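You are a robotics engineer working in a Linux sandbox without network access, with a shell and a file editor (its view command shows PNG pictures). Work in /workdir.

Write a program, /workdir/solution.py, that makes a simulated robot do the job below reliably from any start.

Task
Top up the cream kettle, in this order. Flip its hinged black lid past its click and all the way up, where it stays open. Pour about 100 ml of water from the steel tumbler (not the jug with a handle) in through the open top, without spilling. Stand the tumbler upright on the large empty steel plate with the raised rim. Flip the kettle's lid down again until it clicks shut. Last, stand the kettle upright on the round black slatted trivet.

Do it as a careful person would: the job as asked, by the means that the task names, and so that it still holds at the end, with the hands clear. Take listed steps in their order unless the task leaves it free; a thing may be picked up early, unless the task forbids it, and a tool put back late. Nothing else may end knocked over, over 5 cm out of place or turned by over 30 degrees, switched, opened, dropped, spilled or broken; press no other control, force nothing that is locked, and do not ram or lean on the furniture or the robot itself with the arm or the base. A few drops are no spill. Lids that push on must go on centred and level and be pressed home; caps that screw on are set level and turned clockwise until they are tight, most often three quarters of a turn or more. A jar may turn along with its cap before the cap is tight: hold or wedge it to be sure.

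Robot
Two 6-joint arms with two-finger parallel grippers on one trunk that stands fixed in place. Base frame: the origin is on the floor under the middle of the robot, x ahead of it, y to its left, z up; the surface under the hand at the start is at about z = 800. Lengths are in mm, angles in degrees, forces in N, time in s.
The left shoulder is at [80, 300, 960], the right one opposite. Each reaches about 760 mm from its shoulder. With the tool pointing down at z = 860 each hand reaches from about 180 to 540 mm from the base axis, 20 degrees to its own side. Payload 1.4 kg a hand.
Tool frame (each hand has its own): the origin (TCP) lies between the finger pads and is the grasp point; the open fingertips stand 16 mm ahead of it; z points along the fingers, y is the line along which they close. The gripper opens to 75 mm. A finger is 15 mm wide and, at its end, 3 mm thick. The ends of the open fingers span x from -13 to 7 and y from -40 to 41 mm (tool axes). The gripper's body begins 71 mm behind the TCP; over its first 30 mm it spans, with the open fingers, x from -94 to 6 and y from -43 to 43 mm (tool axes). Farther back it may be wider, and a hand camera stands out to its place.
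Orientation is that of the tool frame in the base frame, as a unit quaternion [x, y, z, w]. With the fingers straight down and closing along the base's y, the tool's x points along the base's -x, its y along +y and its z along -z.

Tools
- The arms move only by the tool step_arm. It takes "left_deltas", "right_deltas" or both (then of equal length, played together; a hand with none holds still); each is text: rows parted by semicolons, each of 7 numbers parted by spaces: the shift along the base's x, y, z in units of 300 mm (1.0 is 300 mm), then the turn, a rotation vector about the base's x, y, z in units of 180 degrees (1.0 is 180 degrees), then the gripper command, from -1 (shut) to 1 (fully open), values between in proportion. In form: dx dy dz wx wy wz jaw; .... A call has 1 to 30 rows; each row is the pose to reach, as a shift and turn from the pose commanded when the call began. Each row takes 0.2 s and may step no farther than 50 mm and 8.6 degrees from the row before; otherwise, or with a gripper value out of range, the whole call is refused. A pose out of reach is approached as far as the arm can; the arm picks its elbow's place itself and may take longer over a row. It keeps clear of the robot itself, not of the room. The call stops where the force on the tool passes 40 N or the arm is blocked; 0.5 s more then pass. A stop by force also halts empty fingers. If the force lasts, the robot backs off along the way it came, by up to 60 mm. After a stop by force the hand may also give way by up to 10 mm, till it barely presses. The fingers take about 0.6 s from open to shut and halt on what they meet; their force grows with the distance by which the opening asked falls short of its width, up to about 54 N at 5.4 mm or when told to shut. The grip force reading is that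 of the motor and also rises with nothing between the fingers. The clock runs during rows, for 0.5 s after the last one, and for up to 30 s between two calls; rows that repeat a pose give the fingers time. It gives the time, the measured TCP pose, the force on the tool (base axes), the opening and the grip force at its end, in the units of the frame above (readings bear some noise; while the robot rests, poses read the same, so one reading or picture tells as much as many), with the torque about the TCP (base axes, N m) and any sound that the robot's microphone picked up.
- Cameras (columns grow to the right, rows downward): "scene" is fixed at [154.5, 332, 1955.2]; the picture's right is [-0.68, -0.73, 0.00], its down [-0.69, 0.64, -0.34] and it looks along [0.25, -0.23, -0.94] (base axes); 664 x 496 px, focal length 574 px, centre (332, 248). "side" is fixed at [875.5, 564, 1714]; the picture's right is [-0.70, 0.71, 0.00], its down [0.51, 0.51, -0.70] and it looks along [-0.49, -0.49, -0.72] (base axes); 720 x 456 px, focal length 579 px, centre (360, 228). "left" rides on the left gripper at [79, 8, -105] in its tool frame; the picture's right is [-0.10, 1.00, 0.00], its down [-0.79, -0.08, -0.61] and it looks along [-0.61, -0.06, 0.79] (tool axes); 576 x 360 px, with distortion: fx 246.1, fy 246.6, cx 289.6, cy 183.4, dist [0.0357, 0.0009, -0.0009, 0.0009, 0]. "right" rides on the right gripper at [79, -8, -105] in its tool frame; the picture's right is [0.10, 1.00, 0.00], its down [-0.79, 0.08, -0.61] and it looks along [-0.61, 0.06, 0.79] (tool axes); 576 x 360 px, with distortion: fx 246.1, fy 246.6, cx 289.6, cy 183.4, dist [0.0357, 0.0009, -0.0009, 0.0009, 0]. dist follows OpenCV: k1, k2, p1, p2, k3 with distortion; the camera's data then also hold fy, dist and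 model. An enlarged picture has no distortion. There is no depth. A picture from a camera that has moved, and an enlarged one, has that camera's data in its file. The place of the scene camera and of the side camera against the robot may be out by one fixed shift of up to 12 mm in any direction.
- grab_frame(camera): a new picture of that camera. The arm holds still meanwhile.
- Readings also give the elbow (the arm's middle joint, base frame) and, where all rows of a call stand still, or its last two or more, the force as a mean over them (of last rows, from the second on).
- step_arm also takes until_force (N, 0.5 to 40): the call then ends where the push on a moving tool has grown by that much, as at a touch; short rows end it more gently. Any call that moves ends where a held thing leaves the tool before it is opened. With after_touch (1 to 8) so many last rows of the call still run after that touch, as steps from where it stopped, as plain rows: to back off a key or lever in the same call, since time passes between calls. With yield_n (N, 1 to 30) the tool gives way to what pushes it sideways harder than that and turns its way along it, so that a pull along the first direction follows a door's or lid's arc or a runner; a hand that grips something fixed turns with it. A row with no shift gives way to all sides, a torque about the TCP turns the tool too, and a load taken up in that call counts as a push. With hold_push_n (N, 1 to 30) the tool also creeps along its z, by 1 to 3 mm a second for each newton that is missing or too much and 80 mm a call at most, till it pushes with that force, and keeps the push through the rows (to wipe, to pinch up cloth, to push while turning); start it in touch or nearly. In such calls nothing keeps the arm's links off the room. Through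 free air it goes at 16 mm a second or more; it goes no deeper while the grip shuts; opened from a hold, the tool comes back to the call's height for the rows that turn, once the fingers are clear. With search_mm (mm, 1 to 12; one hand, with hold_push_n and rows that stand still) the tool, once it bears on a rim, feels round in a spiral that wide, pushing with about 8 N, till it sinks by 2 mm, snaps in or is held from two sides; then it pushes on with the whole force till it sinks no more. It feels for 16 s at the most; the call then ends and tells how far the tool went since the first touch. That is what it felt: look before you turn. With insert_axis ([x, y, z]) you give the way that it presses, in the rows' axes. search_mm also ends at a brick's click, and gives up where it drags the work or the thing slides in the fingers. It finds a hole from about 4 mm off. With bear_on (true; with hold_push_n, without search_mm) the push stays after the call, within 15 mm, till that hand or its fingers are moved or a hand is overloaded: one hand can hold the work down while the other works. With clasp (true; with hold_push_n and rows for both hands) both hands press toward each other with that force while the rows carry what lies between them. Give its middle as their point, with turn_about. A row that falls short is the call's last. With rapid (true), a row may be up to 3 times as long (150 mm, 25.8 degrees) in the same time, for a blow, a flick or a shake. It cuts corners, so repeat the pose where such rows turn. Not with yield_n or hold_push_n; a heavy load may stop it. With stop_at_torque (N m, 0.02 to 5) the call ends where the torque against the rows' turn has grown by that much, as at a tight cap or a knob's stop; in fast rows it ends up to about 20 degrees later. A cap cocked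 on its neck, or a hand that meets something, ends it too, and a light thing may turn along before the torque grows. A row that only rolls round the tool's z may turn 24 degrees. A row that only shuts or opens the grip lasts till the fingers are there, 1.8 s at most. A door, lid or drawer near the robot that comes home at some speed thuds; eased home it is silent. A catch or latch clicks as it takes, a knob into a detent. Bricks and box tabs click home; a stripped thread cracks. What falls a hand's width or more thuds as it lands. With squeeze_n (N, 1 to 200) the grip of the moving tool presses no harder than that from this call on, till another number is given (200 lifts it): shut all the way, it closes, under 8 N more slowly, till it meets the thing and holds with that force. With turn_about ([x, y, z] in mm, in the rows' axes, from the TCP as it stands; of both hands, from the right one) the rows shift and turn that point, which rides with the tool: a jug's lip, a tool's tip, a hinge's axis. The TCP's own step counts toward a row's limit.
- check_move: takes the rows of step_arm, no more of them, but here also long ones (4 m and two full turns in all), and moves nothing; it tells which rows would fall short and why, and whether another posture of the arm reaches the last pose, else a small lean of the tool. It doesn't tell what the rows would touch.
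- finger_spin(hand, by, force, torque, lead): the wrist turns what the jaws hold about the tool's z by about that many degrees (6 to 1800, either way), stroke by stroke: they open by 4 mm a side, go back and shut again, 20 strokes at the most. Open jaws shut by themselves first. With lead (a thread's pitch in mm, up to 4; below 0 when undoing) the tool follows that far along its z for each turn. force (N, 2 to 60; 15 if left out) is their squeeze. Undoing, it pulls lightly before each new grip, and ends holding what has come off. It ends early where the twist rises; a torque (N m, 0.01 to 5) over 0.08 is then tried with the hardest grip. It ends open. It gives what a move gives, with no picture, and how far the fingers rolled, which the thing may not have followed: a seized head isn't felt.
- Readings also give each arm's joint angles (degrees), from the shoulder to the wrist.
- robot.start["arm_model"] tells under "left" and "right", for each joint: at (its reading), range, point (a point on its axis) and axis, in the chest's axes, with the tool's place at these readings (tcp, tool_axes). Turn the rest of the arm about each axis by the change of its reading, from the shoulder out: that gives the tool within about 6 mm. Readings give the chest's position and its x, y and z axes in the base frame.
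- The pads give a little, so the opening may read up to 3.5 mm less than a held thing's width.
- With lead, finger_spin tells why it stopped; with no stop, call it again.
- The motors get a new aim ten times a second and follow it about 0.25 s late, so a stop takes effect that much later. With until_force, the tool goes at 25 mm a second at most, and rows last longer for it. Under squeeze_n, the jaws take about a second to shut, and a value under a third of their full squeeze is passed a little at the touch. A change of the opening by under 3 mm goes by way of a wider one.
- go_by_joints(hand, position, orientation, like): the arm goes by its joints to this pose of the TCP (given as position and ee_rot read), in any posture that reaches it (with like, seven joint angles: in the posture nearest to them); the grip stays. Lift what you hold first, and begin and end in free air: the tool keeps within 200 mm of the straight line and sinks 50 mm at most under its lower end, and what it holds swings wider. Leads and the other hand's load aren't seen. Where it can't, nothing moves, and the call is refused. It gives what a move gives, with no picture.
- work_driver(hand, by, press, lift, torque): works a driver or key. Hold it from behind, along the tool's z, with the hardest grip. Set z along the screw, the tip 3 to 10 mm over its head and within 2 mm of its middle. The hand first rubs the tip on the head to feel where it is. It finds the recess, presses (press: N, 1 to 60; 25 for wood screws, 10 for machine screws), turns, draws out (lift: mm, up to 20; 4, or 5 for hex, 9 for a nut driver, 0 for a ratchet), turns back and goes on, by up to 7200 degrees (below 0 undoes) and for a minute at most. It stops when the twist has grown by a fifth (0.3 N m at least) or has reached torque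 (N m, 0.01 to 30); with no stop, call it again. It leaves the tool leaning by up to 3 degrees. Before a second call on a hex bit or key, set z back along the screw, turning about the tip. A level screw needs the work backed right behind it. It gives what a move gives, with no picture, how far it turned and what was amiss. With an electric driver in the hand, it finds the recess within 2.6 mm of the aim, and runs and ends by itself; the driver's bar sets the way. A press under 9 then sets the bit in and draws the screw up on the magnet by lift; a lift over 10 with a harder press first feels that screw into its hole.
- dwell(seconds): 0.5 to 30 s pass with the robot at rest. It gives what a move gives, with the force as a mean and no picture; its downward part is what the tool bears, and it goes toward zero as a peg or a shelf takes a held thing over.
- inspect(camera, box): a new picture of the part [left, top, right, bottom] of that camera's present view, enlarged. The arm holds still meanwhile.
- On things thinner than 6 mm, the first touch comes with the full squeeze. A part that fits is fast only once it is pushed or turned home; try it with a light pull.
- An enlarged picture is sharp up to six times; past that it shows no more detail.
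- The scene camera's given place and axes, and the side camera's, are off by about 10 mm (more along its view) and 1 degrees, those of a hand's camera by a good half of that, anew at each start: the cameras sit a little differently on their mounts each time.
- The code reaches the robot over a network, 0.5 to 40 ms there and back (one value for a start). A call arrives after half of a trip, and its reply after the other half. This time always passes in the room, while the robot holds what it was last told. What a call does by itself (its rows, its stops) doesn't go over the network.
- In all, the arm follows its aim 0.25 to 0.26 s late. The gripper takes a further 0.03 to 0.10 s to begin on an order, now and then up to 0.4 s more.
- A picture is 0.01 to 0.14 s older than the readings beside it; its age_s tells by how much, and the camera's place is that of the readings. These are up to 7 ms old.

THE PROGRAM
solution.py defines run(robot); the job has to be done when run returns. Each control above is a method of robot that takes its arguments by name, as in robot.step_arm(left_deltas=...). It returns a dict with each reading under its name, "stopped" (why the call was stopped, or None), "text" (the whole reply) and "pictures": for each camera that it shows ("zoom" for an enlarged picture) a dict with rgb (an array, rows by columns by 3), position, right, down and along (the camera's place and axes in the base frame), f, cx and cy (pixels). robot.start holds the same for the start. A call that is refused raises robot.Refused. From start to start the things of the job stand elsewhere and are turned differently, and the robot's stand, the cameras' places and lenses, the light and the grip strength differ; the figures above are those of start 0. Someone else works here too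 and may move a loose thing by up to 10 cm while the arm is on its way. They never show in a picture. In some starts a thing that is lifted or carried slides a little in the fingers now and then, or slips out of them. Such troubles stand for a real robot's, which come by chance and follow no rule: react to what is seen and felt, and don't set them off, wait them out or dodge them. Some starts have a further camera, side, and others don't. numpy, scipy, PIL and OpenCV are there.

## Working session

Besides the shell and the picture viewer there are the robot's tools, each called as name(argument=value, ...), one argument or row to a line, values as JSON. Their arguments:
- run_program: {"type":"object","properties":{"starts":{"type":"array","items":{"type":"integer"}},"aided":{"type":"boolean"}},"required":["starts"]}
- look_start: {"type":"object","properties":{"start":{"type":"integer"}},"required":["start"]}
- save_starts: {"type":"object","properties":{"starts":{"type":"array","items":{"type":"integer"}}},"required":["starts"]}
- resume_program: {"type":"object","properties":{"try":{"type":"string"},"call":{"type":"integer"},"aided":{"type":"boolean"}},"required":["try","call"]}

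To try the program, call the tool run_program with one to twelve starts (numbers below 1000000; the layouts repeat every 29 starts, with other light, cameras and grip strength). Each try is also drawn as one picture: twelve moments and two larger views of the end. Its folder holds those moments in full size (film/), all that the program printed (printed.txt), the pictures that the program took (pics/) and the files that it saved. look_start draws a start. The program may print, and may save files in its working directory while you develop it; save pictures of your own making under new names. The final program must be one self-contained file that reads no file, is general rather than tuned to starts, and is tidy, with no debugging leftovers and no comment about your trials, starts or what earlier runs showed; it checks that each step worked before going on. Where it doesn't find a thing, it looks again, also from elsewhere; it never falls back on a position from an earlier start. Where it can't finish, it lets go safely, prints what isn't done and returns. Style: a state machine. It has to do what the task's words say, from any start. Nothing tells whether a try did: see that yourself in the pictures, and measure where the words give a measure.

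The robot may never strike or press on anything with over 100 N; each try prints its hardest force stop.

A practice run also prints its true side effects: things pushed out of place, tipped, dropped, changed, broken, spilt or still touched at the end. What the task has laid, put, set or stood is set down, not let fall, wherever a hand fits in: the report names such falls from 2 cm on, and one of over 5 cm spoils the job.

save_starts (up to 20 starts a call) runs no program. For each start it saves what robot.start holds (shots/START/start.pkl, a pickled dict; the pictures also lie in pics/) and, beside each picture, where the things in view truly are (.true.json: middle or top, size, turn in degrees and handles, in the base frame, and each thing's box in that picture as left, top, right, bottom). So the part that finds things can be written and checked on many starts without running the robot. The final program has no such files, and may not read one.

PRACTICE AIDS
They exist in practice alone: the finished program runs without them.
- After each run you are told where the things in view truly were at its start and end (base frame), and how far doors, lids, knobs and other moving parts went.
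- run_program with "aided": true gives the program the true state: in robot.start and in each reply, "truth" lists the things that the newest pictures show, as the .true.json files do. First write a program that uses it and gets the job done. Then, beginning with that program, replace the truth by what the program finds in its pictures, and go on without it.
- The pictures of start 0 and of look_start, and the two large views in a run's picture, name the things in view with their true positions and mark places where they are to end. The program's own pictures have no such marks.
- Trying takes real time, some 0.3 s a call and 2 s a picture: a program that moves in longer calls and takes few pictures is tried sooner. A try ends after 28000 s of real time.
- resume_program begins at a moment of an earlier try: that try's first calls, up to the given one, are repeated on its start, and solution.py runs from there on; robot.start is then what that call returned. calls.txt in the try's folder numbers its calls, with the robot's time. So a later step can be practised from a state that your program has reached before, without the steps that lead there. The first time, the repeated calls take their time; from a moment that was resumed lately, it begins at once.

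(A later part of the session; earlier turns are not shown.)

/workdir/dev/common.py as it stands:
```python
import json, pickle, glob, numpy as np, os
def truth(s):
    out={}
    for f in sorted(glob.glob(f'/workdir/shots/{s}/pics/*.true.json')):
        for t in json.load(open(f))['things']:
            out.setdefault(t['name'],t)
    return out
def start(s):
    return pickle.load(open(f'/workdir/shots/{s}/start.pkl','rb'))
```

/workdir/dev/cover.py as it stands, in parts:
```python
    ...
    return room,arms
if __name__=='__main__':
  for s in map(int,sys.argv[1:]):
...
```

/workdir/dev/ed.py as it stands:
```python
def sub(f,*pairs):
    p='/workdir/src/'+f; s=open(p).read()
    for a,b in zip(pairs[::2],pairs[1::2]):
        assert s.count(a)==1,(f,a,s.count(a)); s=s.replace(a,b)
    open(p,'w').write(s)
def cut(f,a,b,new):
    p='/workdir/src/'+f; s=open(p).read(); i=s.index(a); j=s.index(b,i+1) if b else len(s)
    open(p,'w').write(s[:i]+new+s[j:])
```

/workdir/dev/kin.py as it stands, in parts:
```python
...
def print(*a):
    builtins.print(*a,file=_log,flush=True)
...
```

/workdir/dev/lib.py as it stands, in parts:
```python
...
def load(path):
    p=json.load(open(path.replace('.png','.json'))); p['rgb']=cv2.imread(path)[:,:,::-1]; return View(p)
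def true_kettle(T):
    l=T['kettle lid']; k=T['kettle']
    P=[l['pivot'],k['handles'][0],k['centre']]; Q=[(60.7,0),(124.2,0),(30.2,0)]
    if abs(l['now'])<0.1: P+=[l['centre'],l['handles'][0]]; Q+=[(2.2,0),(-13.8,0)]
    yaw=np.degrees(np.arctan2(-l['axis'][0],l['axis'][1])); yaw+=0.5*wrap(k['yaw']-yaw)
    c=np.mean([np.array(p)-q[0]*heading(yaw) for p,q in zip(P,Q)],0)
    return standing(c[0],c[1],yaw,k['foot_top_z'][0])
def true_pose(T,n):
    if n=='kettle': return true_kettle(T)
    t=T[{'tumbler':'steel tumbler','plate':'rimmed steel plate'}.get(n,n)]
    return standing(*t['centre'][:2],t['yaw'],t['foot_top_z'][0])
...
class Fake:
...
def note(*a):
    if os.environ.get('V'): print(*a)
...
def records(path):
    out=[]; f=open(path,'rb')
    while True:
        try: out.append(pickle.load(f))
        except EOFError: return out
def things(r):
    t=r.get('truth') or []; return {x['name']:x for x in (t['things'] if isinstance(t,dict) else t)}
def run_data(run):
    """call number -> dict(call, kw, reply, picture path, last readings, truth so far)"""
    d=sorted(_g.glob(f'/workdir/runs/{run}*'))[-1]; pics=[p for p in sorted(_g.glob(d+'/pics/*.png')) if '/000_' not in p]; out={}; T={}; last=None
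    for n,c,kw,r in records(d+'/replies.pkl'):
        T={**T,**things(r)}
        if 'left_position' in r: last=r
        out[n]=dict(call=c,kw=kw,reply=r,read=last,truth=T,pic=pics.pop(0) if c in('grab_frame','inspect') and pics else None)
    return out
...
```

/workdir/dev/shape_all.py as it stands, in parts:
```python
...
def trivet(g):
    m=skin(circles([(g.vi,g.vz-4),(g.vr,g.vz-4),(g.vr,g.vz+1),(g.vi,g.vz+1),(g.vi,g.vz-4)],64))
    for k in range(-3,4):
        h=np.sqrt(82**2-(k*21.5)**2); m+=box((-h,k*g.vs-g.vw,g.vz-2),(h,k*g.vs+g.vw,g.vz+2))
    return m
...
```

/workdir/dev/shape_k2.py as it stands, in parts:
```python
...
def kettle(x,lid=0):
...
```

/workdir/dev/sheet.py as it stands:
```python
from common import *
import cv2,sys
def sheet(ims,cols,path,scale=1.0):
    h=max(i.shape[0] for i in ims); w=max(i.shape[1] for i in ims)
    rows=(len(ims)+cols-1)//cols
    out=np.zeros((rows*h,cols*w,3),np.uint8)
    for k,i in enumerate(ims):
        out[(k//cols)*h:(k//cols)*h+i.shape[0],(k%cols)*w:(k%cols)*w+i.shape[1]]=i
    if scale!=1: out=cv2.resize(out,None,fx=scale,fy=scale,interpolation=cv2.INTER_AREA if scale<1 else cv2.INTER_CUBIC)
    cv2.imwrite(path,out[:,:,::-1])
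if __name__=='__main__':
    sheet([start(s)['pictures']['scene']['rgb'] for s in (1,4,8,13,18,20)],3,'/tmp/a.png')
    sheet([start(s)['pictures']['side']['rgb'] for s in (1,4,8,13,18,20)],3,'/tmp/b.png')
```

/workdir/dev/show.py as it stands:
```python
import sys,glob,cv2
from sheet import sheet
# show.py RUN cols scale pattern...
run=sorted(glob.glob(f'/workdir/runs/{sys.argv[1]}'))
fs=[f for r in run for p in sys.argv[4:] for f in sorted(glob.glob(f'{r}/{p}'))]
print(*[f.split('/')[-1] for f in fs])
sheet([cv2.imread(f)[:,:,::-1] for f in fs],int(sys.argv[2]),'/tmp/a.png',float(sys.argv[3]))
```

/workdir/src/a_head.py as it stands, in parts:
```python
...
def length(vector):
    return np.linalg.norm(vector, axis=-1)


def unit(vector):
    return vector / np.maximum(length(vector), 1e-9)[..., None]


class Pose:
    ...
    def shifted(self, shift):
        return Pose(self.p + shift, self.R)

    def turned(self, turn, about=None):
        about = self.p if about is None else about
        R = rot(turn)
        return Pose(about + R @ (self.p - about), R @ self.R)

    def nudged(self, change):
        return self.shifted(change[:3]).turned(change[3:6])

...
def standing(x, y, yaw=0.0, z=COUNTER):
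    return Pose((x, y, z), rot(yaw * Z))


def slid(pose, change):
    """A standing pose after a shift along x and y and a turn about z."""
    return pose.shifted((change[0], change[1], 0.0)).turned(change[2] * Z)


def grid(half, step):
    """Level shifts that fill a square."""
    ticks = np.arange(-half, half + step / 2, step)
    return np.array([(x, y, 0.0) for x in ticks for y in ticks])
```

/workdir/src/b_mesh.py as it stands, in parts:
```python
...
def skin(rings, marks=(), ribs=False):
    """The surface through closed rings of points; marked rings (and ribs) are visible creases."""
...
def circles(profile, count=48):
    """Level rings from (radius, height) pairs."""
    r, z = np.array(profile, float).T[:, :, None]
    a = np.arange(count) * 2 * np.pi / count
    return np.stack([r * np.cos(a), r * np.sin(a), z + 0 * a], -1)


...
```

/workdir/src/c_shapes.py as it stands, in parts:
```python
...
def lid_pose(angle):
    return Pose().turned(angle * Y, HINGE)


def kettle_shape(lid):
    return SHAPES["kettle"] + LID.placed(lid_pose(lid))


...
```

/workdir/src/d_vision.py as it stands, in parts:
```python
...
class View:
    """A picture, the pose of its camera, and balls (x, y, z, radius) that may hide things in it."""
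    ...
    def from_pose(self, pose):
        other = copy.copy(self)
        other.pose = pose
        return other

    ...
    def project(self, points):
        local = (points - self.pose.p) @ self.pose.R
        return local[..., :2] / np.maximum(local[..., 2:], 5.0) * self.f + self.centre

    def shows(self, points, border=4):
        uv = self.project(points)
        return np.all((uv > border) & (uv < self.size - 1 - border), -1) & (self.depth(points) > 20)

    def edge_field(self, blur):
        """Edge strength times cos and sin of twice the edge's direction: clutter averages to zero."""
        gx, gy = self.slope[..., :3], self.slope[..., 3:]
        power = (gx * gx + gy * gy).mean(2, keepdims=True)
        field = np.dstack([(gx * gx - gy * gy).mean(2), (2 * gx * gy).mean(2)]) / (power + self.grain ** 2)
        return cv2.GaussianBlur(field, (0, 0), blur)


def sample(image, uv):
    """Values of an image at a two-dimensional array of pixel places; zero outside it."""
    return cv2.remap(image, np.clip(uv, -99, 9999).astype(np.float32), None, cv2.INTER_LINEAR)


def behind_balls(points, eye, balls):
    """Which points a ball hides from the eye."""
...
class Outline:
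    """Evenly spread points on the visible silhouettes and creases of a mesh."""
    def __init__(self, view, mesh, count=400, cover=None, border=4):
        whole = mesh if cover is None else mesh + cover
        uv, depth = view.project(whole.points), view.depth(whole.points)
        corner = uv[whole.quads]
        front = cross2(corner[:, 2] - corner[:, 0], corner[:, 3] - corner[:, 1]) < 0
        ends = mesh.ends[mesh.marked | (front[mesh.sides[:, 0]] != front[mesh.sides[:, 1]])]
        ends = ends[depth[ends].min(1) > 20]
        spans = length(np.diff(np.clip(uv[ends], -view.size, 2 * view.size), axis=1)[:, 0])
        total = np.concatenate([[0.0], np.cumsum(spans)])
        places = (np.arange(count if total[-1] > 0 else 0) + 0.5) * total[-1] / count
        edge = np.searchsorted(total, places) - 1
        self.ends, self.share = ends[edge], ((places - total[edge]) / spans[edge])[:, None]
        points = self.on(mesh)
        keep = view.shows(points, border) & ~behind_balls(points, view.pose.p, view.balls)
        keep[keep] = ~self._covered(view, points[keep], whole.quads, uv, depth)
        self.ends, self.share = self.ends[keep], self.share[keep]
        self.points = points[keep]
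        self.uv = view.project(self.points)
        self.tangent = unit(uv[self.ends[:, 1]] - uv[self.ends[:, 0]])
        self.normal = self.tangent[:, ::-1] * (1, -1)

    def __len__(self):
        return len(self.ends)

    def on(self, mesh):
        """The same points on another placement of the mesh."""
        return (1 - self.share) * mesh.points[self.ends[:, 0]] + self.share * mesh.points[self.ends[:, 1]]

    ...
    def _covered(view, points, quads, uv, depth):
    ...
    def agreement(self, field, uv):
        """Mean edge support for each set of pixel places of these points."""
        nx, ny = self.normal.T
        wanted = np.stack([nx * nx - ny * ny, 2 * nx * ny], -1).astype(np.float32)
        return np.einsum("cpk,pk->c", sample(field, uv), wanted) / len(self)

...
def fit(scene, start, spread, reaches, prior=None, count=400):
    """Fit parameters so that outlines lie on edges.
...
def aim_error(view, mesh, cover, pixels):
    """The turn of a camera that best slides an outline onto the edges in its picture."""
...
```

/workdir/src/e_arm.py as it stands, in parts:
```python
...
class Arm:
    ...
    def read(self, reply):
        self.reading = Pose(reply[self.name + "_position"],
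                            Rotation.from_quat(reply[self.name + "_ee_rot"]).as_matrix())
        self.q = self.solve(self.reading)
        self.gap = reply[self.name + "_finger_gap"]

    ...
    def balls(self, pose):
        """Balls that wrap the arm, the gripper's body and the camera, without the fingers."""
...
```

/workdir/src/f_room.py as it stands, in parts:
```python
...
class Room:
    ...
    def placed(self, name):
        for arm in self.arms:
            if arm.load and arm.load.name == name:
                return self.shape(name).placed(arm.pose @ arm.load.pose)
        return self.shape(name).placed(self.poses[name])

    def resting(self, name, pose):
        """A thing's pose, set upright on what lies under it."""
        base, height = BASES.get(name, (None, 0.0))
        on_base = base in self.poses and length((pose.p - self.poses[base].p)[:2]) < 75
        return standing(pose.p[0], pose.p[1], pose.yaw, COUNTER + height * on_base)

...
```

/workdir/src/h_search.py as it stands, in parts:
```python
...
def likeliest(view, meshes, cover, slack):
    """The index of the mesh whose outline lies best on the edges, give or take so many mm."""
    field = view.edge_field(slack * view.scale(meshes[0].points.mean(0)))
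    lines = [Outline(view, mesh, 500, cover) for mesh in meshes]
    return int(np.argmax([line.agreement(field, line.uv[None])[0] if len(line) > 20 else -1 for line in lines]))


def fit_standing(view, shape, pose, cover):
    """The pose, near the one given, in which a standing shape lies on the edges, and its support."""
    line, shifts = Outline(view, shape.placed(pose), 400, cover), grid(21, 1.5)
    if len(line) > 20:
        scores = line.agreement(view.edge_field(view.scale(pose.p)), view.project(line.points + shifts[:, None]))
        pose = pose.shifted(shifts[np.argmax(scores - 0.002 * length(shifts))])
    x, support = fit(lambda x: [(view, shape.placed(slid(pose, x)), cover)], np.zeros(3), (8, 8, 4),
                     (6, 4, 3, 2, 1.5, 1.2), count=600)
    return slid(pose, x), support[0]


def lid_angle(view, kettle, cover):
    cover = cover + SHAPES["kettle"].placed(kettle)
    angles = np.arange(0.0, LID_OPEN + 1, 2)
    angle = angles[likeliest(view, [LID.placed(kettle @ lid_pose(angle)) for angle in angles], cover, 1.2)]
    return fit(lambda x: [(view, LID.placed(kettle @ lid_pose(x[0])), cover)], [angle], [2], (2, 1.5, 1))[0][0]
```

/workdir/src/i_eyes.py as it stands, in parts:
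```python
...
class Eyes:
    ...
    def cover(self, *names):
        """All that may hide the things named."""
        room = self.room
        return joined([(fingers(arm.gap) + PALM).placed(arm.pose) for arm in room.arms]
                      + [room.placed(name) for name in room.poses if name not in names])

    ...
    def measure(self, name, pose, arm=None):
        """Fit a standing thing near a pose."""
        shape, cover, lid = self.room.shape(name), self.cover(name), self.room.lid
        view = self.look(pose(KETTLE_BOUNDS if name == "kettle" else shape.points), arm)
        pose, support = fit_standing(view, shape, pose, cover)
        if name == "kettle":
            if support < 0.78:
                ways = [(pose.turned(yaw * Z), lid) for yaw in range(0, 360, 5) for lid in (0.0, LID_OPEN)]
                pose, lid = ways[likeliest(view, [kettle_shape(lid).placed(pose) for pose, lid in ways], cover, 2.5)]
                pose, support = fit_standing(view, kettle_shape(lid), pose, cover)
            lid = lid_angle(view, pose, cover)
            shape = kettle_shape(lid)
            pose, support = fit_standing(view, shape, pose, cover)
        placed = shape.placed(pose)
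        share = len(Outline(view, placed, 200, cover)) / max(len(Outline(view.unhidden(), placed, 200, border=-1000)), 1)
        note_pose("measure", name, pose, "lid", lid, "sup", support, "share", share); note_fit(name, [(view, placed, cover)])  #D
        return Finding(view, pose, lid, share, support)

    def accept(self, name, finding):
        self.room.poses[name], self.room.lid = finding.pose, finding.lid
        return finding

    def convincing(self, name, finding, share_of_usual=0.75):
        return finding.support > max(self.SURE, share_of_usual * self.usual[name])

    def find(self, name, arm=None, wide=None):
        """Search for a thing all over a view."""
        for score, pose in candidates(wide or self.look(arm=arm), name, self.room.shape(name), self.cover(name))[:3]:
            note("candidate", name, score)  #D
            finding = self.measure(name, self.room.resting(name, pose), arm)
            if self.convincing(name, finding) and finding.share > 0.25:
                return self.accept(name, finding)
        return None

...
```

```bash
cd /workdir/dev; cat > lg <<'E'
#!/bin/bash
# lg RUN [pattern] [width]: the log without moves; RUN is a prefix (024) or an exact folder (024_start1)
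ds=/workdir/runs/$1; [ -d $ds ] || ds=$(ls -d /workdir/runs/$1*)
for d in $ds; do echo "## $(basename $d)"; grep -vE "   mv " $d/log.txt | grep -E "${2:-.}" | sed -E 's/ +/ /g' | cut -c1-${3:-170}; grep -A30 Traceback $d/printed.txt | tail -6; done
E
./lg 024_start1 "measure kettle|TROUBLE" 130 | sed -n 4,30p; ./py show.py '024_start1' 3 0.75 f068_k* f070_k* f089_k*
```

```text
[31 58s] measure kettle [619.6 -80.3 800. -90. 0. ] lid -0.53 sup 0.86 share 1.0 TRUE [620. -81. 800. -90. 0. -0.]
[32 58s] measure kettle [619.6 -80.3 800. -90. 0. ] lid -0.43 sup 0.85 share 1.0 TRUE [620. -81. 800. -90. 0. -0.]
[37 69s] measure kettle [619.7 -80.3 800. -90. 0. ] lid -0.27 sup 0.84 share 1.0 TRUE [620. -81. 800. -90. 0. -0.]
[50 88s] measure kettle [620. -82.4 800. -68.5 0. ] lid 0.22 sup 0.78 share 1.0 TRUE [620.5 -82.9 800. -68. 0. -0. ]
[55 100s] measure kettle [620. -82.4 800. -68.6 0. ] lid 0.44 sup 0.78 share 1.0 TRUE [620.5 -82.9 800. -68. 0. -0. ]
[68 128s] measure kettle [620.1 -82.5 800. -68.8 0. ] lid 0.27 sup 0.66 share 1.0 TRUE [620.1 -83.9 800. -68. 0. 82. ]
[70 128s] measure kettle [620.1 -82.5 800. -68.8 0. ] lid -0.02 sup 0.65 share 1.0 TRUE [620.1 -83.9 800. -68. 0. 82. ]
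[75 145s] measure kettle [620.2 -82.8 800. -68.3 0. ] lid 82.06 sup 0.78 share 1.0 TRUE [620.1 -83.9 800. -68. 0. 82. ]
[81 159s] TROUBLE the kettle is not between the fingers
[87 169s] measure kettle [620.1 -82.5 800. -68.8 0. ] lid 0.05 sup 0.67 share 1.0 TRUE [620.1 -83.9 800. -68. 0. 82. ]
[89 169s] measure kettle [794. 73.9 800. 51.4 0. ] lid 1.4 sup 0.36 share 0.44 TRUE [620.1 -83.9 800. -68. 0. 82. ]
[90 169s] measure kettle [620.1 -82.5 800. -68.7 0. ] lid -0.02 sup 0.66 share 1.0 TRUE [620.1 -83.9 800. -68. 0. 82. ]
[95 190s] measure kettle [620.3 -82.8 800. -68.2 0. ] lid 82.08 sup 0.78 share 1.0 TRUE [620.1 -83.9 800. -68. 0. 82. ]
[101 204s] TROUBLE the kettle is not between the fingers
[107 213s] measure kettle [620.1 -82.5 800. -68.8 0. ] lid 0.05 sup 0.65 share 1.0 TRUE [620.1 -83.9 800. -68. 0. 82. ]
[109 213s] measure kettle [795.3 74.7 800. -0.9 0. ] lid 23.36 sup 0.29 share 0.54 TRUE [620.1 -83.9 800. -68. 0. 82. ]
[110 213s] measure kettle [620. -82.5 800. -68.7 0. ] lid -0.03 sup 0.66 share 1.0 TRUE [620.1 -83.9 800. -68. 0. 82. ]
[115 235s] measure kettle [620.2 -82.7 800. -68.3 0. ] lid 82.08 sup 0.79 share 1.0 TRUE [620.1 -83.9 800. -68. 0. 82. ]
[121 249s] TROUBLE the kettle is not between the fingers
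[127 258s] measure kettle [620.1 -82.5 800. -68.8 0. ] lid 0.03 sup 0.64 share 1.0 TRUE [620.1 -83.9 800. -68. 0. 82. ]
[129 258s] measure kettle [794.1 74. 800. 53.5 0. ] lid 1.18 sup 0.36 share 0.44 TRUE [620.1 -83.9 800. -68. 0. 82. ]
[130 258s] measure kettle [620.1 -82.4 800. -68.8 0. ] lid 0.21 sup 0.65 share 1.0 TRUE [620.1 -83.9 800. -68. 0. 82. ]
[135 280s] measure kettle [620.3 -82.8 800. -68.3 0. ] lid 82.06 sup 0.77 share 1.0 TRUE [620.1 -83.9 800. -68. 0. 82. ]
[141 294s] TROUBLE the kettle is not between the fingers
[147 303s] measure kettle [620.1 -82.5 800. -68.8 0. ] lid 0.1 sup 0.65 share 1.0 TRUE [620.1 -83.9 800. -68. 0. 82. ]
[149 303s] measure kettle [795.6 74.9 800. -3.2 0. ] lid 0.28 sup 0.32 share 0.49 TRUE [620.1 -83.9 800. -68. 0. 82. ]
[150 303s] measure kettle [620.1 -82.5 800. -68.8 0. ] lid 0.03 sup 0.63 share 1.0 TRUE [620.1 -83.9 800. -68. 0. 82. ]
f068_kettle0.png f070_kettle0.png f089_kettle0.png
```

View /tmp/a.png

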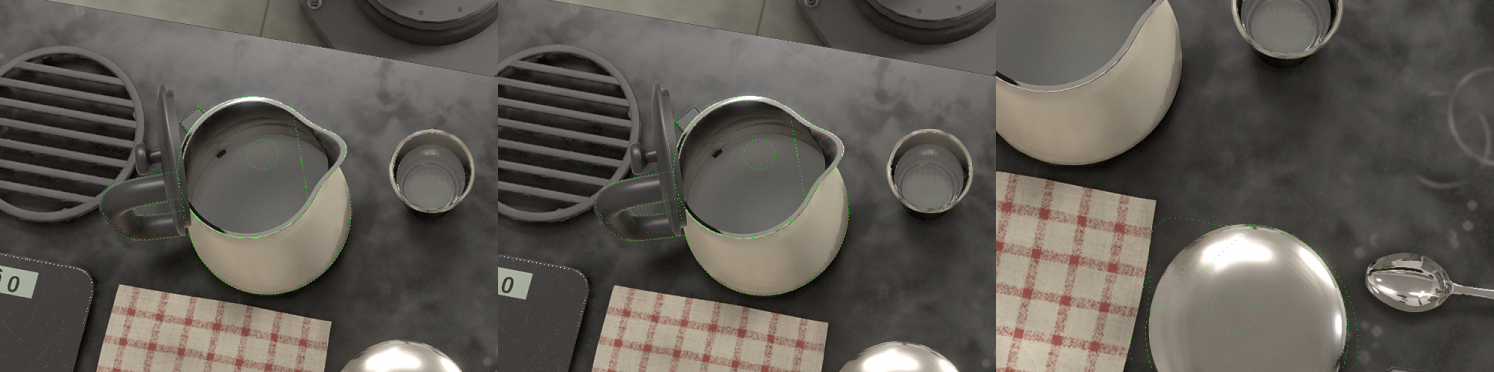

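```bash
cd /workdir/dev; cat > /tmp/p.py <<'E'
from ed import *
cut('h_search.py','def fit_standing','', '''def fit_standing(view, shape, pose, cover):
    """The pose, near the one given, in which a standing shape lies on the edges, and its support."""
    line, shifts = Outline(view, shape.placed(pose), 400, cover), grid(21, 1.5)
    if len(line) > 20:
        scores = line.agreement(view.edge_field(view.scale(pose.p)), view.project(line.points + shifts[:, None]))
        pose = pose.shifted(shifts[np.argmax(scores - 0.002 * length(shifts))])
    x, support = fit(lambda x: [(view, shape.placed(slid(pose, x)), cover)], np.zeros(3), (8, 8, 4),
                     (6, 4, 3, 2, 1.5, 1.2), count=600)
    return slid(pose, x), support[0]


def fit_leaning(view, shape, pose, cover):
    """The like for a shape that may lean, from the pose that fits it best standing."""
    def leaning(x):
        return slid(pose, x).turned((*x[3:], 0), pose(150 * Z))

    x, support = fit(lambda x: [(view, shape.placed(leaning(x)), cover)], np.zeros(5), (8, 8, 4, 5, 5),
                     (14, 10, 8, 6, 4, 3, 2, 1.5, 1.2), count=600)
    return leaning(x), support[0]


def lid_angle(view, kettle, cover):
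    """The lid's angle, judged by the edges that the rest of the kettle does not account for."""
    body = SHAPES["kettle"].placed(kettle)
    scale = view.scale(kettle(HINGE))
    field, taken = view.edge_field(scale), cKDTree(Outline(view, body, 1200).uv)

    def evidence(angle):
        line = Outline(view, LID.placed(kettle @ lid_pose(angle)), 500, cover + body)
        line.keep(taken.query(line.uv)[0] > 4 * scale)
        return line.agreement(field, line.uv + scale * grid(1.5, 1.5)[:, None, :2]).max() if len(line) > 20 else -1

    note("lid", [(int(a), round(float(evidence(a)), 2)) for a in (0, 4, 8, 20, 40, 60, 76, 82)])  #D
    return max(np.arange(0.0, LID_OPEN + 1, 2), key=evidence)


def fit_kettle(view, pose, lid, cover):
    """The kettle's pose, its support and its lid's angle."""
    pose, support = fit_standing(view, kettle_shape(lid), pose, cover)
    if support < 0.78:
        ways = [(pose.turned(yaw * Z), lid) for yaw in range(0, 360, 5) for lid in (0.0, LID_OPEN)]
        pose, lid = ways[likeliest(view, [kettle_shape(lid).placed(pose) for pose, lid in ways], cover, 2.5)]
        pose, support = fit_standing(view, kettle_shape(lid), pose, cover)
    fits = [(*fit_standing(view, kettle_shape(lid), pose, cover), lid) for lid in {0.0, LID_OPEN, lid_angle(view, pose, cover)}]
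    pose, support, lid = max(fits, key=lambda one: one[1])
    leaning, leaning_support = fit_leaning(view, kettle_shape(lid), pose, cover)
    note("fits", [(int(one[2]), round(float(one[1]), 2)) for one in fits], "lean", leaning.tilt, leaning_support)  #D
    if leaning.tilt > UPRIGHT and leaning_support > support + 0.06:
        return leaning, leaning_support, lid
    return pose, support, lid


''')
sub('h_search.py','YAWS =','UPRIGHT = 2.0\nYAWS =')
sub('d_vision.py','''        points = self.on(mesh)
        keep = view.shows(points, border) & ~behind_balls(points, view.pose.p, view.balls)
        keep[keep] = ~self._covered(view, points[keep], whole.quads, uv, depth)
        self.ends, self.share = self.ends[keep], self.share[keep]
        self.points = points[keep]
        self.uv = view.project(self.points)
        self.tangent = unit(uv[self.ends[:, 1]] - uv[self.ends[:, 0]])
        self.normal = self.tangent[:, ::-1] * (1, -1)

    def __len__(self):
        return len(self.ends)
''','''        self.points = self.on(mesh)
        self.uv = view.project(self.points)
        self.tangent = unit(uv[self.ends[:, 1]] - uv[self.ends[:, 0]])
        self.keep(view.shows(self.points, border) & ~behind_balls(self.points, view.pose.p, view.balls))
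        self.keep(~self._covered(view, self.points, whole.quads, uv, depth))

    def __len__(self):
        return len(self.ends)

    @property
    def normal(self):
        return self.tangent[:, ::-1] * (1, -1)

    def keep(self, chosen):
        self.ends, self.share, self.points = self.ends[chosen], self.share[chosen], self.points[chosen]
        self.uv, self.tangent = self.uv[chosen], self.tangent[chosen]
''')
cut('i_eyes.py','        pose, support = fit_standing(view, shape, pose, cover)\n        if name','        placed =','''        if name == "kettle":
            pose, support, lid = fit_kettle(view, pose, lid, cover)
            shape = kettle_shape(lid)
        else:
            pose, support = fit_standing(view, shape, pose, cover)
''')
sub('i_eyes.py','''        shape, cover, lid = self.room.shape(name), self.cover(name), self.room.lid
''','''        shape, cover, lid = self.room.shape(name), self.cover(name), self.room.lid
        pose = self.room.resting(name, pose)
''','self.measure(name, self.room.resting(name, pose), arm)','self.measure(name, pose, arm)')
E
./py /tmp/p.py; nproc; cat > kfit.py <<'E'
from lib import *
import lib,re,glob
from multiprocessing import Pool
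def cases():
    for d in sorted(glob.glob('/workdir/runs/'+sys.argv[1])):
        L=open(d+'/log.txt').read(); R=run_data(d.split('/')[-1]+'/'[:0]) if False else None
        x=np.array(re.search(r'survey \[([^\]]*)\]',L).group(1).split(),float)
        pics=[p for p in sorted(glob.glob(d+'/pics/*.png')) if '/000_' not in p]; P={}; T={}; TT={}
        for n,c,kw,r in records(d+'/replies.pkl'):
            T={**T,**things(r)}; TT[n]=T
            if c in('grab_frame','inspect') and pics: P[n]=pics.pop(0)
        seen=set()
        for m in re.finditer(r'(===== assess|hop kettle).*?\[(\d+) \d+s\] measure kettle \[([^\]]*)\]',L,re.S):
            n=int(m.group(2)); p=np.array(m.group(3).split(),float); t=TT[n]
            key=(round(p[0]/10),round(p[3]/10),round(t['kettle lid']['now']),m.group(1))
            if n in P and key not in seen: seen.add(key); yield d,n,P[n],x,p,t['kettle lid']['now'],t['kettle']['tilt']
def one(c):
    d,n,pic,x,p,lid,tilt=c; v=load(pic); v=v.from_pose(v.pose.nudged(x)); out=[]
    lib.note=lambda *a: out.append(' '.join(str(round(float(b),2)) if isinstance(b,float) else str(b) for b in a))
    pose,sup,l=fit_kettle(v,standing(p[0],p[1],p[3],p[2]),82-82*(lid>40),PALM)
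    return re.sub(r'[\[\],]','',f"{d[14:]} {n} T {lid:.0f} {tilt} -> {l:.0f} {pose.tilt:.1f} | "+' '.join(out))
if __name__=='__main__':
    for r in Pool(4).imap(one,list(cases())): print(r)
E
./py kfit.py '02[34]*'
```

```text
2
023_start24 32 T -0 0 -> 0 0.0 | lid (0 0.5) (4 0.42) (8 0.37) (20 -0.01) (40 -0.02) (60 -0.01) (76 -0.0) (82 -0.01) fits (0 0.86) (82 0.64) lean 0.19 0.87
023_start24 50 T 82 0 -> 82 0.0 | lid (0 -0.01) (4 -0.01) (8 -0.02) (20 -0.02) (40 0.04) (60 0.08) (76 0.13) (82 0.44) fits (0 0.65) (82 0.87) lean 0.18 0.84
023_start24 123 T -0 0 -> 0 0.0 | lid (0 0.62) (4 0.54) (8 0.54) (20 0.07) (40 0.01) (60 0.02) (76 0.01) (82 0.01) fits (0 0.85) (82 0.61) lean 0.44 0.86
023_start24 140 T -0 0 -> 0 0.0 | lid (0 0.55) (4 0.47) (8 0.37) (20 0.12) (40 0.07) (60 0.08) (76 0.12) (82 0.09) fits (0 0.8) (82 0.62) lean 0.57 0.8
023_start24 151 T -0 0 -> 2 0.0 | lid (0 0.54) (4 0.52) (8 0.39) (20 0.1) (40 0.04) (60 0.07) (76 0.04) (82 -0.0) fits (0 0.84) (82 0.58) (2 0.88) lean 0.23 0.86
024_start0 32 T -0 0 -> 0 0.0 | lid (0 0.51) (4 0.5) (8 0.26) (20 0.03) (40 0.12) (60 -0.02) (76 0.01) (82 0.01) fits (0 0.76) (82 0.52) lean 0.13 0.73
024_start0 50 T -0 0 -> 0 0.0 | lid (0 0.46) (4 0.41) (8 0.22) (20 0.06) (40 0.01) (60 -0.01) (76 -0.03) (82 0.1) fits (0 0.77) (82 0.56) lean 0.15 0.77
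024_start0 68 T 82 0 -> 82 0.0 | lid (0 -0.06) (4 -0.02) (8 -0.07) (20 -0.05) (40 0.03) (60 0.04) (76 0.15) (82 0.52) fits (0 0.6) (82 0.74) lean 0.17 0.75
024_start0 126 T -0 0 -> 0 0.0 | lid (0 0.45) (4 0.4) (8 0.24) (20 0.07) (40 -0.0) (60 -0.0) (76 0.01) (82 0.01) fits (0 0.78) (82 0.54) lean 0.13 0.78
024_start0 144 T -0 0 -> 0 0.0 | lid (0 0.52) (4 0.51) (8 0.35) (20 0.07) (40 0.04) (60 0.06) (76 0.0) (82 0.04) fits (0 0.84) (82 0.57) (2 0.83) lean 0.77 0.83
024_start0 161 T -0 4 -> 6 3.7 | lid (0 0.3) (4 0.48) (8 0.33) (20 0.09) (40 0.11) (60 0.09) (76 0.04) (82 0.02) fits (0 0.41) (82 0.35) (6 0.43) lean 3.71 0.64
024_start0 171 T -0 0 -> 0 0.0 | lid (0 0.56) (4 0.52) (8 0.24) (20 0.07) (40 0.04) (60 -0.0) (76 0.01) (82 0.0) fits (0 0.84) (82 0.53) lean 0.18 0.85
024_start1 32 T -0 0 -> 0 0.0 | lid (0 0.59) (4 0.5) (8 0.47) (20 0.0) (40 -0.09) (60 -0.02) (76 -0.0) (82 -0.04) fits (0 0.84) (82 0.56) lean 0.12 0.84
024_start1 50 T -0 0 -> 0 0.0 | lid (0 0.61) (4 0.54) (8 0.5) (20 0.15) (40 -0.02) (60 0.0) (76 0.04) (82 0.0) fits (0 0.79) (82 0.56) lean 0.12 0.78
024_start1 68 T 82 0 -> 82 0.0 | lid (0 0.02) (4 0.02) (8 0.01) (20 -0.03) (40 -0.04) (60 0.0) (76 0.14) (82 0.3) fits (0 0.68) (82 0.75) lean 0.09 0.75
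024_start1 365 T -0 0 -> 0 0.0 | lid (0 0.56) (4 0.49) (8 0.43) (20 0.24) (40 0.02) (60 0.04) (76 0.07) (82 0.05) fits (0 0.83) (82 0.54) lean 0.21 0.86
024_start1 382 T -0 0 -> 0 0.0 | lid (0 0.61) (4 0.53) (8 0.41) (20 0.05) (40 -0.0) (60 0.14) (76 0.07) (82 -0.04) fits (0 0.79) (82 0.55) lean 0.2 0.79
024_start1 389 T -0 0 -> 0 0.0 | lid (0 0.59) (4 0.55) (8 0.46) (20 0.1) (40 -0.06) (60 0.03) (76 0.01) (82 0.02) fits (0 0.9) (82 0.61) lean 0.07 0.89
024_start14 32 T -0 0 -> 0 0.0 | lid (0 0.54) (4 0.48) (8 0.46) (20 0.14) (40 0.01) (60 0.01) (76 -0.05) (82 -0.1) fits (0 0.83) (82 0.58) lean 0.07 0.81
024_start14 50 T -0 0 -> 0 0.0 | lid (0 0.48) (4 0.4) (8 0.3) (20 0.03) (40 0.06) (60 0.05) (76 0.13) (82 0.04) fits (0 0.85) (82 0.59) lean 0.03 0.84
024_start14 68 T -0 0 -> 0 0.0 | lid (0 0.53) (4 0.46) (8 0.42) (20 0.02) (40 0.06) (60 0.07) (76 0.1) (82 0.01) fits (0 0.84) (82 0.6) lean 0.08 0.86
024_start14 86 T 82 0 -> 82 0.0 | lid (0 -0.0) (4 -0.0) (8 0.02) (20 0.03) (40 0.04) (60 0.11) (76 0.27) (82 0.48) fits (0 0.66) (82 0.84) lean 0.01 0.85
024_start14 161 T -0 0 -> 0 0.0 | lid (0 0.53) (4 0.47) (8 0.44) (20 0.21) (40 0.02) (60 -0.06) (76 -0.02) (82 0.04) fits (0 0.87) (82 0.57) lean 0.06 0.89
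024_start14 179 T -0 0 -> 0 0.0 | lid (0 0.6) (4 0.56) (8 0.33) (20 0.11) (40 0.21) (60 -0.04) (76 -0.01) (82 0.01) fits (0 0.91) (82 0.58) (2 0.88) lean 0.07 0.89
024_start14 196 T -0 1 -> 0 0.0 | lid (0 0.65) (4 0.54) (8 0.48) (20 0.18) (40 0.06) (60 0.07) (76 0.03) (82 0.11) fits (0 0.77) (82 0.53) lean 0.74 0.79
024_start14 203 T -0 0 -> 0 0.0 | lid (0 0.67) (4 0.55) (8 0.5) (20 0.13) (40 -0.01) (60 -0.0) (76 0.03) (82 0.02) fits (0 0.87) (82 0.62) lean 0.14 0.85
024_start20 32 T -0 0 -> 0 0.0 | lid (0 0.43) (4 0.47) (8 0.44) (20 0.08) (40 0.01) (60 -0.01) (76 -0.05) (82 -0.01) fits (0 0.82) (82 0.59) (2 0.82) lean 0.11 0.82
024_start20 50 T -0 0 -> 2 0.0 | lid (0 0.44) (4 0.44) (8 0.42) (20 0.05) (40 0.0) (60 0.02) (76 -0.0) (82 0.01) fits (0 0.84) (82 0.61) (2 0.85) lean 0.14 0.84
024_start20 68 T -0 0 -> 6 0.0 | lid (0 0.44) (4 0.44) (8 0.39) (20 0.2) (40 0.06) (60 0.04) (76 0.09) (82 -0.02) fits (0 0.88) (82 0.59) (6 0.88) lean 0.1 0.87
024_start20 86 T -0 0 -> 0 0.0 | lid (0 0.48) (4 0.46) (8 0.42) (20 0.37) (40 0.05) (60 0.05) (76 -0.03) (82 -0.04) fits (0 0.86) (82 0.59) (6 0.8) lean 0.14 0.85
024_start20 103 T -0 0 -> 0 0.0 | lid (0 0.48) (4 0.45) (8 0.46) (20 0.36) (40 0.04) (60 0.09) (76 0.06) (82 0.03) fits (0 0.64) (82 0.42) lean 0.55 0.72
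024_start20 110 T -0 0 -> 0 0.0 | lid (0 0.47) (4 0.45) (8 0.47) (20 0.37) (40 0.05) (60 0.04) (76 -0.0) (82 -0.01) fits (0 0.84) (8 0.77) (82 0.57) lean 0.09 0.82
024_start20 129 T -0 0 -> 0 0.0 | lid (0 0.4) (4 0.38) (8 0.42) (20 0.33) (40 0.03) (60 0.03) (76 -0.05) (82 -0.05) fits (0 0.86) (8 0.81) (82 0.6) lean 0.1 0.85
024_start20 147 T 82 0 -> 82 0.0 | lid (0 0.06) (4 0.06) (8 0.07) (20 0.09) (40 -0.04) (60 0.03) (76 0.13) (82 0.38) fits (0 0.63) (82 0.74) lean 0.11 0.76
024_start20 206 T -0 0 -> 0 0.0 | lid (0 0.44) (4 0.39) (8 0.4) (20 0.32) (40 0.05) (60 0.02) (76 -0.05) (82 -0.05) fits (0 0.85) (82 0.58) lean 0.14 0.85
024_start20 224 T -0 0 -> 0 0.0 | lid (0 0.46) (4 0.45) (8 0.45) (20 0.39) (40 0.02) (60 0.03) (76 -0.0) (82 -0.02) fits (0 0.81) (82 0.57) lean 0.12 0.81
024_start20 241 T -0 0 -> 0 0.0 | lid (0 0.43) (4 0.4) (8 0.36) (20 -0.03) (40 -0.01) (60 0.06) (76 0.11) (82 0.07) fits (0 0.7) (82 0.57) lean 0.84 0.76
024_start20 250 T -0 0 -> 0 0.0 | lid (0 0.43) (4 0.43) (8 0.41) (20 -0.04) (40 0.03) (60 -0.02) (76 0.03) (82 0.01) fits (0 0.84) (82 0.63) (2 0.83) lean 0.38 0.81
024_start28 32 T -0 0 -> 0 0.0 | lid (0 0.6) (4 0.61) (8 0.49) (20 0.22) (40 0.05) (60 -0.03) (76 -0.13) (82 -0.03) fits (0 0.79) (82 0.58) (4 0.74) lean 0.15 0.78
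024_start28 50 T -0 0 -> 0 0.0 | lid (0 0.51) (4 0.41) (8 0.23) (20 0.08) (40 0.06) (60 0.14) (76 0.12) (82 0.16) fits (0 0.78) (82 0.6) lean 0.61 0.78
024_start28 68 T 82 0 -> 82 0.0 | lid (0 0.03) (4 0.04) (8 0.03) (20 0.07) (40 0.21) (60 0.15) (76 0.17) (82 0.48) fits (0 0.61) (82 0.8) lean 0.16 0.82
024_start28 125 T -0 0 -> 0 0.0 | lid (0 0.49) (4 0.44) (8 0.19) (20 0.04) (40 0.08) (60 0.19) (76 0.12) (82 0.14) fits (0 0.74) (82 0.6) lean 0.5 0.76
024_start28 143 T -0 0 -> 0 0.0 | lid (0 0.5) (4 0.49) (8 0.5) (20 0.18) (40 0.09) (60 0.02) (76 -0.01) (82 0.02) fits (0 0.79) (82 0.58) (2 0.78) lean 0.53 0.77
024_start28 160 T -0 1 -> 0 0.0 | lid (0 0.6) (4 0.54) (8 0.32) (20 0.12) (40 0.11) (60 0.08) (76 0.03) (82 -0.01) fits (0 0.8) (82 0.54) (2 0.75) lean 1.08 0.78
024_start8 32 T -0 0 -> 0 0.0 | lid (0 0.55) (4 0.55) (8 0.52) (20 0.08) (40 -0.02) (60 0.01) (76 0.03) (82 0.04) fits (0 0.78) (82 0.56) (2 0.78) lean 0.33 0.8
024_start8 50 T -0 0 -> 0 0.0 | lid (0 0.52) (4 0.45) (8 0.4) (20 -0.01) (40 -0.01) (60 0.0) (76 0.05) (82 0.08) fits (0 0.81) (82 0.63) lean 0.25 0.81
024_start8 68 T -0 0 -> 0 0.0 | lid (0 0.45) (4 0.43) (8 0.41) (20 0.24) (40 0.04) (60 0.05) (76 0.06) (82 0.09) fits (0 0.82) (82 0.52) lean 0.27 0.82
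024_start8 86 T -0 0 -> 2 0.0 | lid (0 0.54) (4 0.54) (8 0.48) (20 0.39) (40 0.07) (60 -0.01) (76 -0.01) (82 -0.02) fits (0 0.87) (82 0.57) (2 0.87) lean 0.19 0.86
024_start8 104 T 82 0 -> 82 0.0 | lid (0 0.21) (4 0.21) (8 0.2) (20 0.18) (40 0.21) (60 -0.03) (76 0.13) (82 0.45) fits (0 0.64) (82 0.74) lean 0.12 0.77
024_start8 179 T -0 0 -> 2 0.0 | lid (0 0.56) (4 0.58) (8 0.55) (20 0.47) (40 0.14) (60 0.05) (76 0.04) (82 0.03) fits (0 0.81) (82 0.57) (2 0.82) lean 0.15 0.83
024_start8 196 T -0 5 -> 0 5.4 | lid (0 0.48) (4 0.51) (8 0.45) (20 0.04) (40 0.02) (60 0.06) (76 0.05) (82 0.06) fits (0 0.58) (82 0.37) (4 0.57) lean 5.41 0.78
024_start8 205 T -0 7 -> 0 7.2 | lid (0 0.46) (4 0.48) (8 0.45) (20 0.06) (40 0.01) (60 -0.02) (76 -0.04) (82 -0.03) fits (0 0.61) (82 0.36) (4 0.59) lean 7.2 0.87
```

```bash
cd /workdir/dev; cat > /tmp/p.py <<'E'
from ed import *
sub('h_search.py','''    note("lid", [(int(a), round(float(evidence(a)), 2)) for a in (0, 4, 8, 20, 40, 60, 76, 82)])  #D
    return max(np.arange(0.0, LID_OPEN + 1, 2), key=evidence)
''','''    return max(np.arange(0.0, LID_OPEN + 1, 2), key=lambda angle: evidence(angle) + 0.1 * (angle in (0, LID_OPEN)))
''')
cut('h_search.py','    fits = [(*fit_standing','','''    lid = lid_angle(view, pose, cover)
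    pose, support = fit_standing(view, kettle_shape(lid), pose, cover)
    leaning, leaning_support = fit_leaning(view, kettle_shape(lid), pose, cover)
    note("lean", leaning.tilt, leaning_support - support) if leaning.tilt > 1 else None  #D
    if leaning.tilt > UPRIGHT and leaning_support > support + 0.04:
        return leaning, leaning_support, lid_angle(view, leaning, cover)
    return pose, support, lid


def overhang(view, trivet, cover):
    """Toward where the trivet juts over the dark counter's edge; the more it does, the longer, up to 1."""
    ring = skin(circles([(100, 13), (100, 14)]), (0, 1)).placed(trivet)
    line = Outline(view, ring, 360, cover)
    if len(line) < 90:
        return np.zeros(3)
    tones = sample(view.tone, line.uv[None])[0].mean(1)
    pale = line.points[tones > 1.2 * np.percentile(tones, 35)]
    return unit((pale - trivet.p) * (1, 1, 0)).sum(0) * np.pi / 360


''')
E
./py /tmp/p.py; cat cover.py | head -30; cat > /tmp/e.py <<'E'
from lib import *
import glob,re
ims=[]
for s in range(40):
    T=truth(s); st=start(s); tv=true_pose(T,'trivet'); b=T['kitchen scale tare button']['centre']
    arms=[Arm(Fake(st),n) for n in('left','right')]
    v=View(st['pictures']['scene'],np.vstack([a.balls(a.pose) for a in arms])+(0,0,0,6)); K=kettle_shape(0).placed(true_kettle(T))
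    m=SHAPES['trivet'].placed(tv)+K; g=v.pose
    x,_=fit(lambda x:[(v.from_pose(g.nudged(x)),m,None)],[0,0,0,*aim_error(v,m,None,24)],[3,3,3,.6,.6,.6],(8,5,3),np.zeros(6)); v=v.from_pose(g.nudged(x))
    o=overhang(v,tv,K)
    print(s,'front',tv.p[0]-b[0]+289,'right',tv.p[1]-b[1]+50,np.round(o[:2]*10))
    xs=np.arange(130,-130,-2.); P=np.stack(np.broadcast_arrays(xs[:,None],xs[None],14),-1)+tv.p
    im=(255*(sample(v.rgb,v.project(P))/255.)**.7).astype(np.uint8); cv2.putText(im,str(s),(2,12),0,.4,(0,255,0)); cv2.line(im,(65,65),(int(65-60*o[1]),int(65-60*o[0])),(255,0,0),2); ims.append(im)
sheet(ims,10,'/tmp/a.png',1.1)
E
./py /tmp/e.py | paste - - -
```

```text
from lib import *
def setup(s):
    rng=np.random.default_rng(s)
    st=start(s%29); T=truth(s%29); arms=[Arm(Fake(st),n) for n in('left','right')]
    for a in arms: a.q=a.solve(a.park)
    room=Room(arms); room.poses={n:true_pose(T,n) for n in SHAPES}
    if s>=29: room.poses['kettle']=standing(*room.poses['kettle'].p[:2],rng.uniform(-180,180))
    return room,arms
if __name__=='__main__':
  for s in map(int,sys.argv[1:]):
    room,arms=setup(s); K=room.poses['kettle']; t0=time.time()
    print(s,K.p[:2],' '.join('%d:%.0f'%(y,work_cost(room,standing(*K.p[:2],y),arms[0])) for y in range(-160,80,15)).replace('inf','-'),'%.0fs'%(time.time()-t0))
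0 front 117.0 right 128.0 [ 0. -1.]	1 front 140.0 right 110.0 [-4. -5.]	2 front 159.0 right 88.0 [ 0. -3.]
3 front 137.0 right 133.0 [-0. -1.]	4 front 119.0 right 70.0 [ 1. -4.]	5 front 97.0 right 86.0 [-3. -7.]
6 front 129.0 right 77.0 [-2. -1.]	7 front 95.0 right 132.0 [-3. -1.]	8 front 80.0 right 75.0 [-2. -8.]
9 front 72.0 right 101.0 [-5. -0.]	10 front 101.0 right 76.0 [-1. -7.]	11 front 140.0 right 110.0 [-0. -1.]
12 front 149.0 right 80.0 [-2. -6.]	13 front 106.0 right 84.0 [ 0. -0.]	14 front 91.0 right 94.0 [-2.  4.]
15 front 104.0 right 87.0 [-2. -4.]	16 front 118.0 right 76.0 [-7. -2.]	17 front 153.0 right 67.0 [-2. -9.]
18 front 140.0 right 110.0 [-1.  0.]	19 front 96.0 right 87.0 [-4. -0.]	20 front 140.0 right 110.0 [-2. -2.]
21 front 120.0 right 90.0 [ 1. -3.]	22 front 140.0 right 110.0 [-3. -1.]	23 front 129.0 right 109.0 [ 3. -5.]
24 front 140.0 right 110.0 [-2.  0.]	25 front 140.0 right 110.0 [-0.  0.]	26 front 102.0 right 71.0 [-0. -0.]
27 front 118.0 right 82.0 [ 2. -4.]	28 front 128.0 right 126.0 [-1. -1.]	29 front 117.0 right 128.0 [-1.  0.]
30 front 140.0 right 110.0 [-3. -3.]	31 front 159.0 right 88.0 [1. 0.]	32 front 137.0 right 133.0 [-0.  0.]
33 front 119.0 right 70.0 [-2. -9.]	34 front 97.0 right 86.0 [-3. -6.]	35 front 129.0 right 77.0 [-1. -6.]
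36 front 95.0 right 132.0 [-4.  3.]	37 front 80.0 right 75.0 [-2. -8.]	38 front 72.0 right 101.0 [-7. -1.]
39 front 101.0 right 76.0 [ 0. -2.]		
```

View /tmp/a.png

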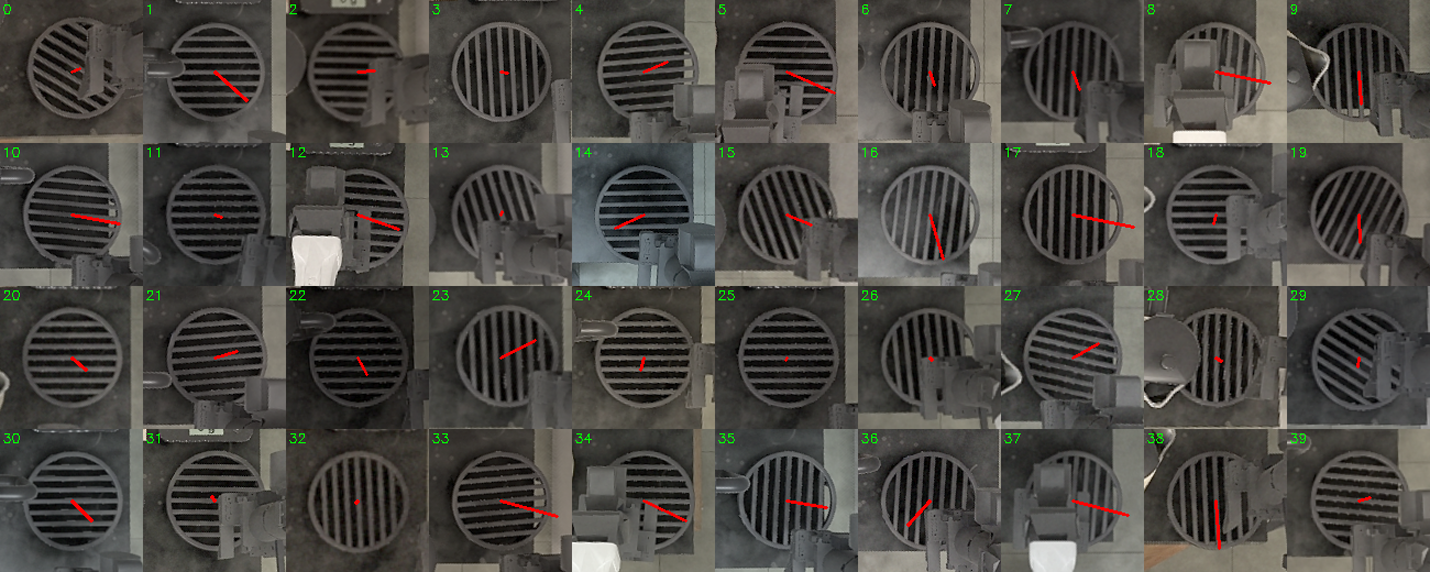

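```bash
cd /workdir/dev; ./lg 024_start1 "." 170 | grep -B8 -A8 "has been moved" | head -40; cat /tmp/t.py | head -40
```

```text
[217 451s] measure tumbler [572. 64.6 800. -0.9 0. ] lid 82.11 sup 0.96 share 0.95 TRUE [572. 65. 800. 28. 0.]
[218 451s] sight left tumbler [ 1.7 1.2 -2.9] [72.6]
[222 457s] at tumbler [572. 64.6 800. -0.8 0. ] TRUE [572. 65. 800. 28. 0.]
[223 458s] gripped tumbler [572. 64.6 800. -0.8 0. ] TRUE [578. 63. 800. 30. 1.]
[226 460s] see_load tumbler [575.5 68.8 831. -23.9 2.2] [ 2.4 0.6 -1.6 1.7 -1.1 0.8 -1. 1.6 0.3] [93.7 80.7] TRUE [576. 65. 828. 29. 2.]
[226 460s] ===== pour
[226 460s] pour (np.float64(-4.332502258668704), np.float64(-139.3325022586687), 25, 18) 38
[228 467s] measure kettle [ 620.1 -82.6 800. -118.5 0. ] lid 0.11 sup 0.63 share 0.52 TRUE [620.1 -83.9 800. -68. 0. 82. ]
[228 467s] TROUBLE the kettle has been moved
[228 467s] ===== recover
[229 467s] measure kettle [620.1 -82.5 800. -68.9 0. ] lid -0.0 sup 0.68 share 0.67 TRUE [620.1 -83.9 800. -68. 0. 82. ]
[230 467s] candidate kettle 0.31
[231 467s] measure kettle [795.5 74.8 800. 0.8 0. ] lid -0.01 sup 0.37 share 0.52 TRUE [620.1 -83.9 800. -68. 0. 82. ]
[231 467s] candidate kettle 0.3
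[232 467s] measure kettle [620.1 -82.6 800. -68.8 0. ] lid -0.04 sup 0.65 share 0.66 TRUE [620.1 -83.9 800. -68. 0. 82. ]
[233 467s] measure plate [542.7 334.2 800. -0.2 0. ] lid -0.04 sup 0.93 share 1.0 TRUE [543. 335. 800. 174. 0.]
[236 488s] see_load tumbler [579.1 60.3 849.2 -24.6 3.8] [ 0.6 -0.5 -0.7 -1.9 -2.5 0.1 0.5 1.7 -0.1] [94.3 78. ] TRUE [576. 60. 846. 30. 4.]
from cover import *
def kept():
    w,c,ch=best_plan.kept; return '%s m%d c%d'%(ch[0].arm.name[0],min(k.margin() for k in ch),min(k.clearance() for k in ch))
for s in map(int,sys.argv[1:]):
    room,(L,R)=setup(s); K=room.poses['kettle']; t0=time.time(); o=f'{s} K{K.p[:2].round()} {K.yaw:.0f}:'
    try:
        wc=lambda r:work_cost(r,L)
        c,turn=best_turn(room,wc,12); o+=f' work {c:.0f} turn {turn} -> {wrap(K.yaw+turn):.0f}'
        if c>130:
            c2,foot=better_place(room,L,wc); o+=f' better {c2:.0f} {foot[:2].round()}'
            if c2+60<c:
                c,turn=best_turn(room,lambda r:cost_of(plan_carry,r,foot),6); room.poses['kettle']=K.turned(turn*Z); room.poses['kettle']=K=plan_carry(room,foot)[1][1]; o+=f' carry {c:.0f} turn {turn}'
                c,turn=best_turn(room,wc,12); o+=f' work {c:.0f} turn {turn} -> {wrap(K.yaw+turn):.0f}'
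        if turn: o+=' [spin %d %s]'%(plan_turn(room,turn)[0],kept())
        room.poses['kettle']=K=K.turned(turn*Z)
        o+=' [lid %d %s]'%(plan_lid(room,0,LID_SWING)[0],kept()); op=room.imagined(lid=82)
        o+=' [take %d %s]'%(plan_tumbler(op,L,room.poses['tumbler'].p)[0],kept())
        c,p=plan_pour(op,L.holding(tumbler_load(L,2.4))); o+=' [pour %d %s %s]'%(c,kept(),np.array(p).round())
        room.poses['tumbler']=room.poses['plate'].shifted(5*Z); o+=' [put %d]'%plan_tumbler(room,L,room.poses['tumbler'].p)[0]
        foot=room.poses['trivet'](18*Z); c,turn=best_turn(room,lambda r:cost_of(plan_carry,r,foot),6); room.poses['kettle']=K.turned(turn*Z)
        o+=f' turn {turn} [carry {plan_carry(room,foot)[0]:.0f} {kept()}]'
    except OutOfReach as e: o+=f' !!{e}'
    print(o,'%.0fs'%(time.time()-t0),flush=True)
```

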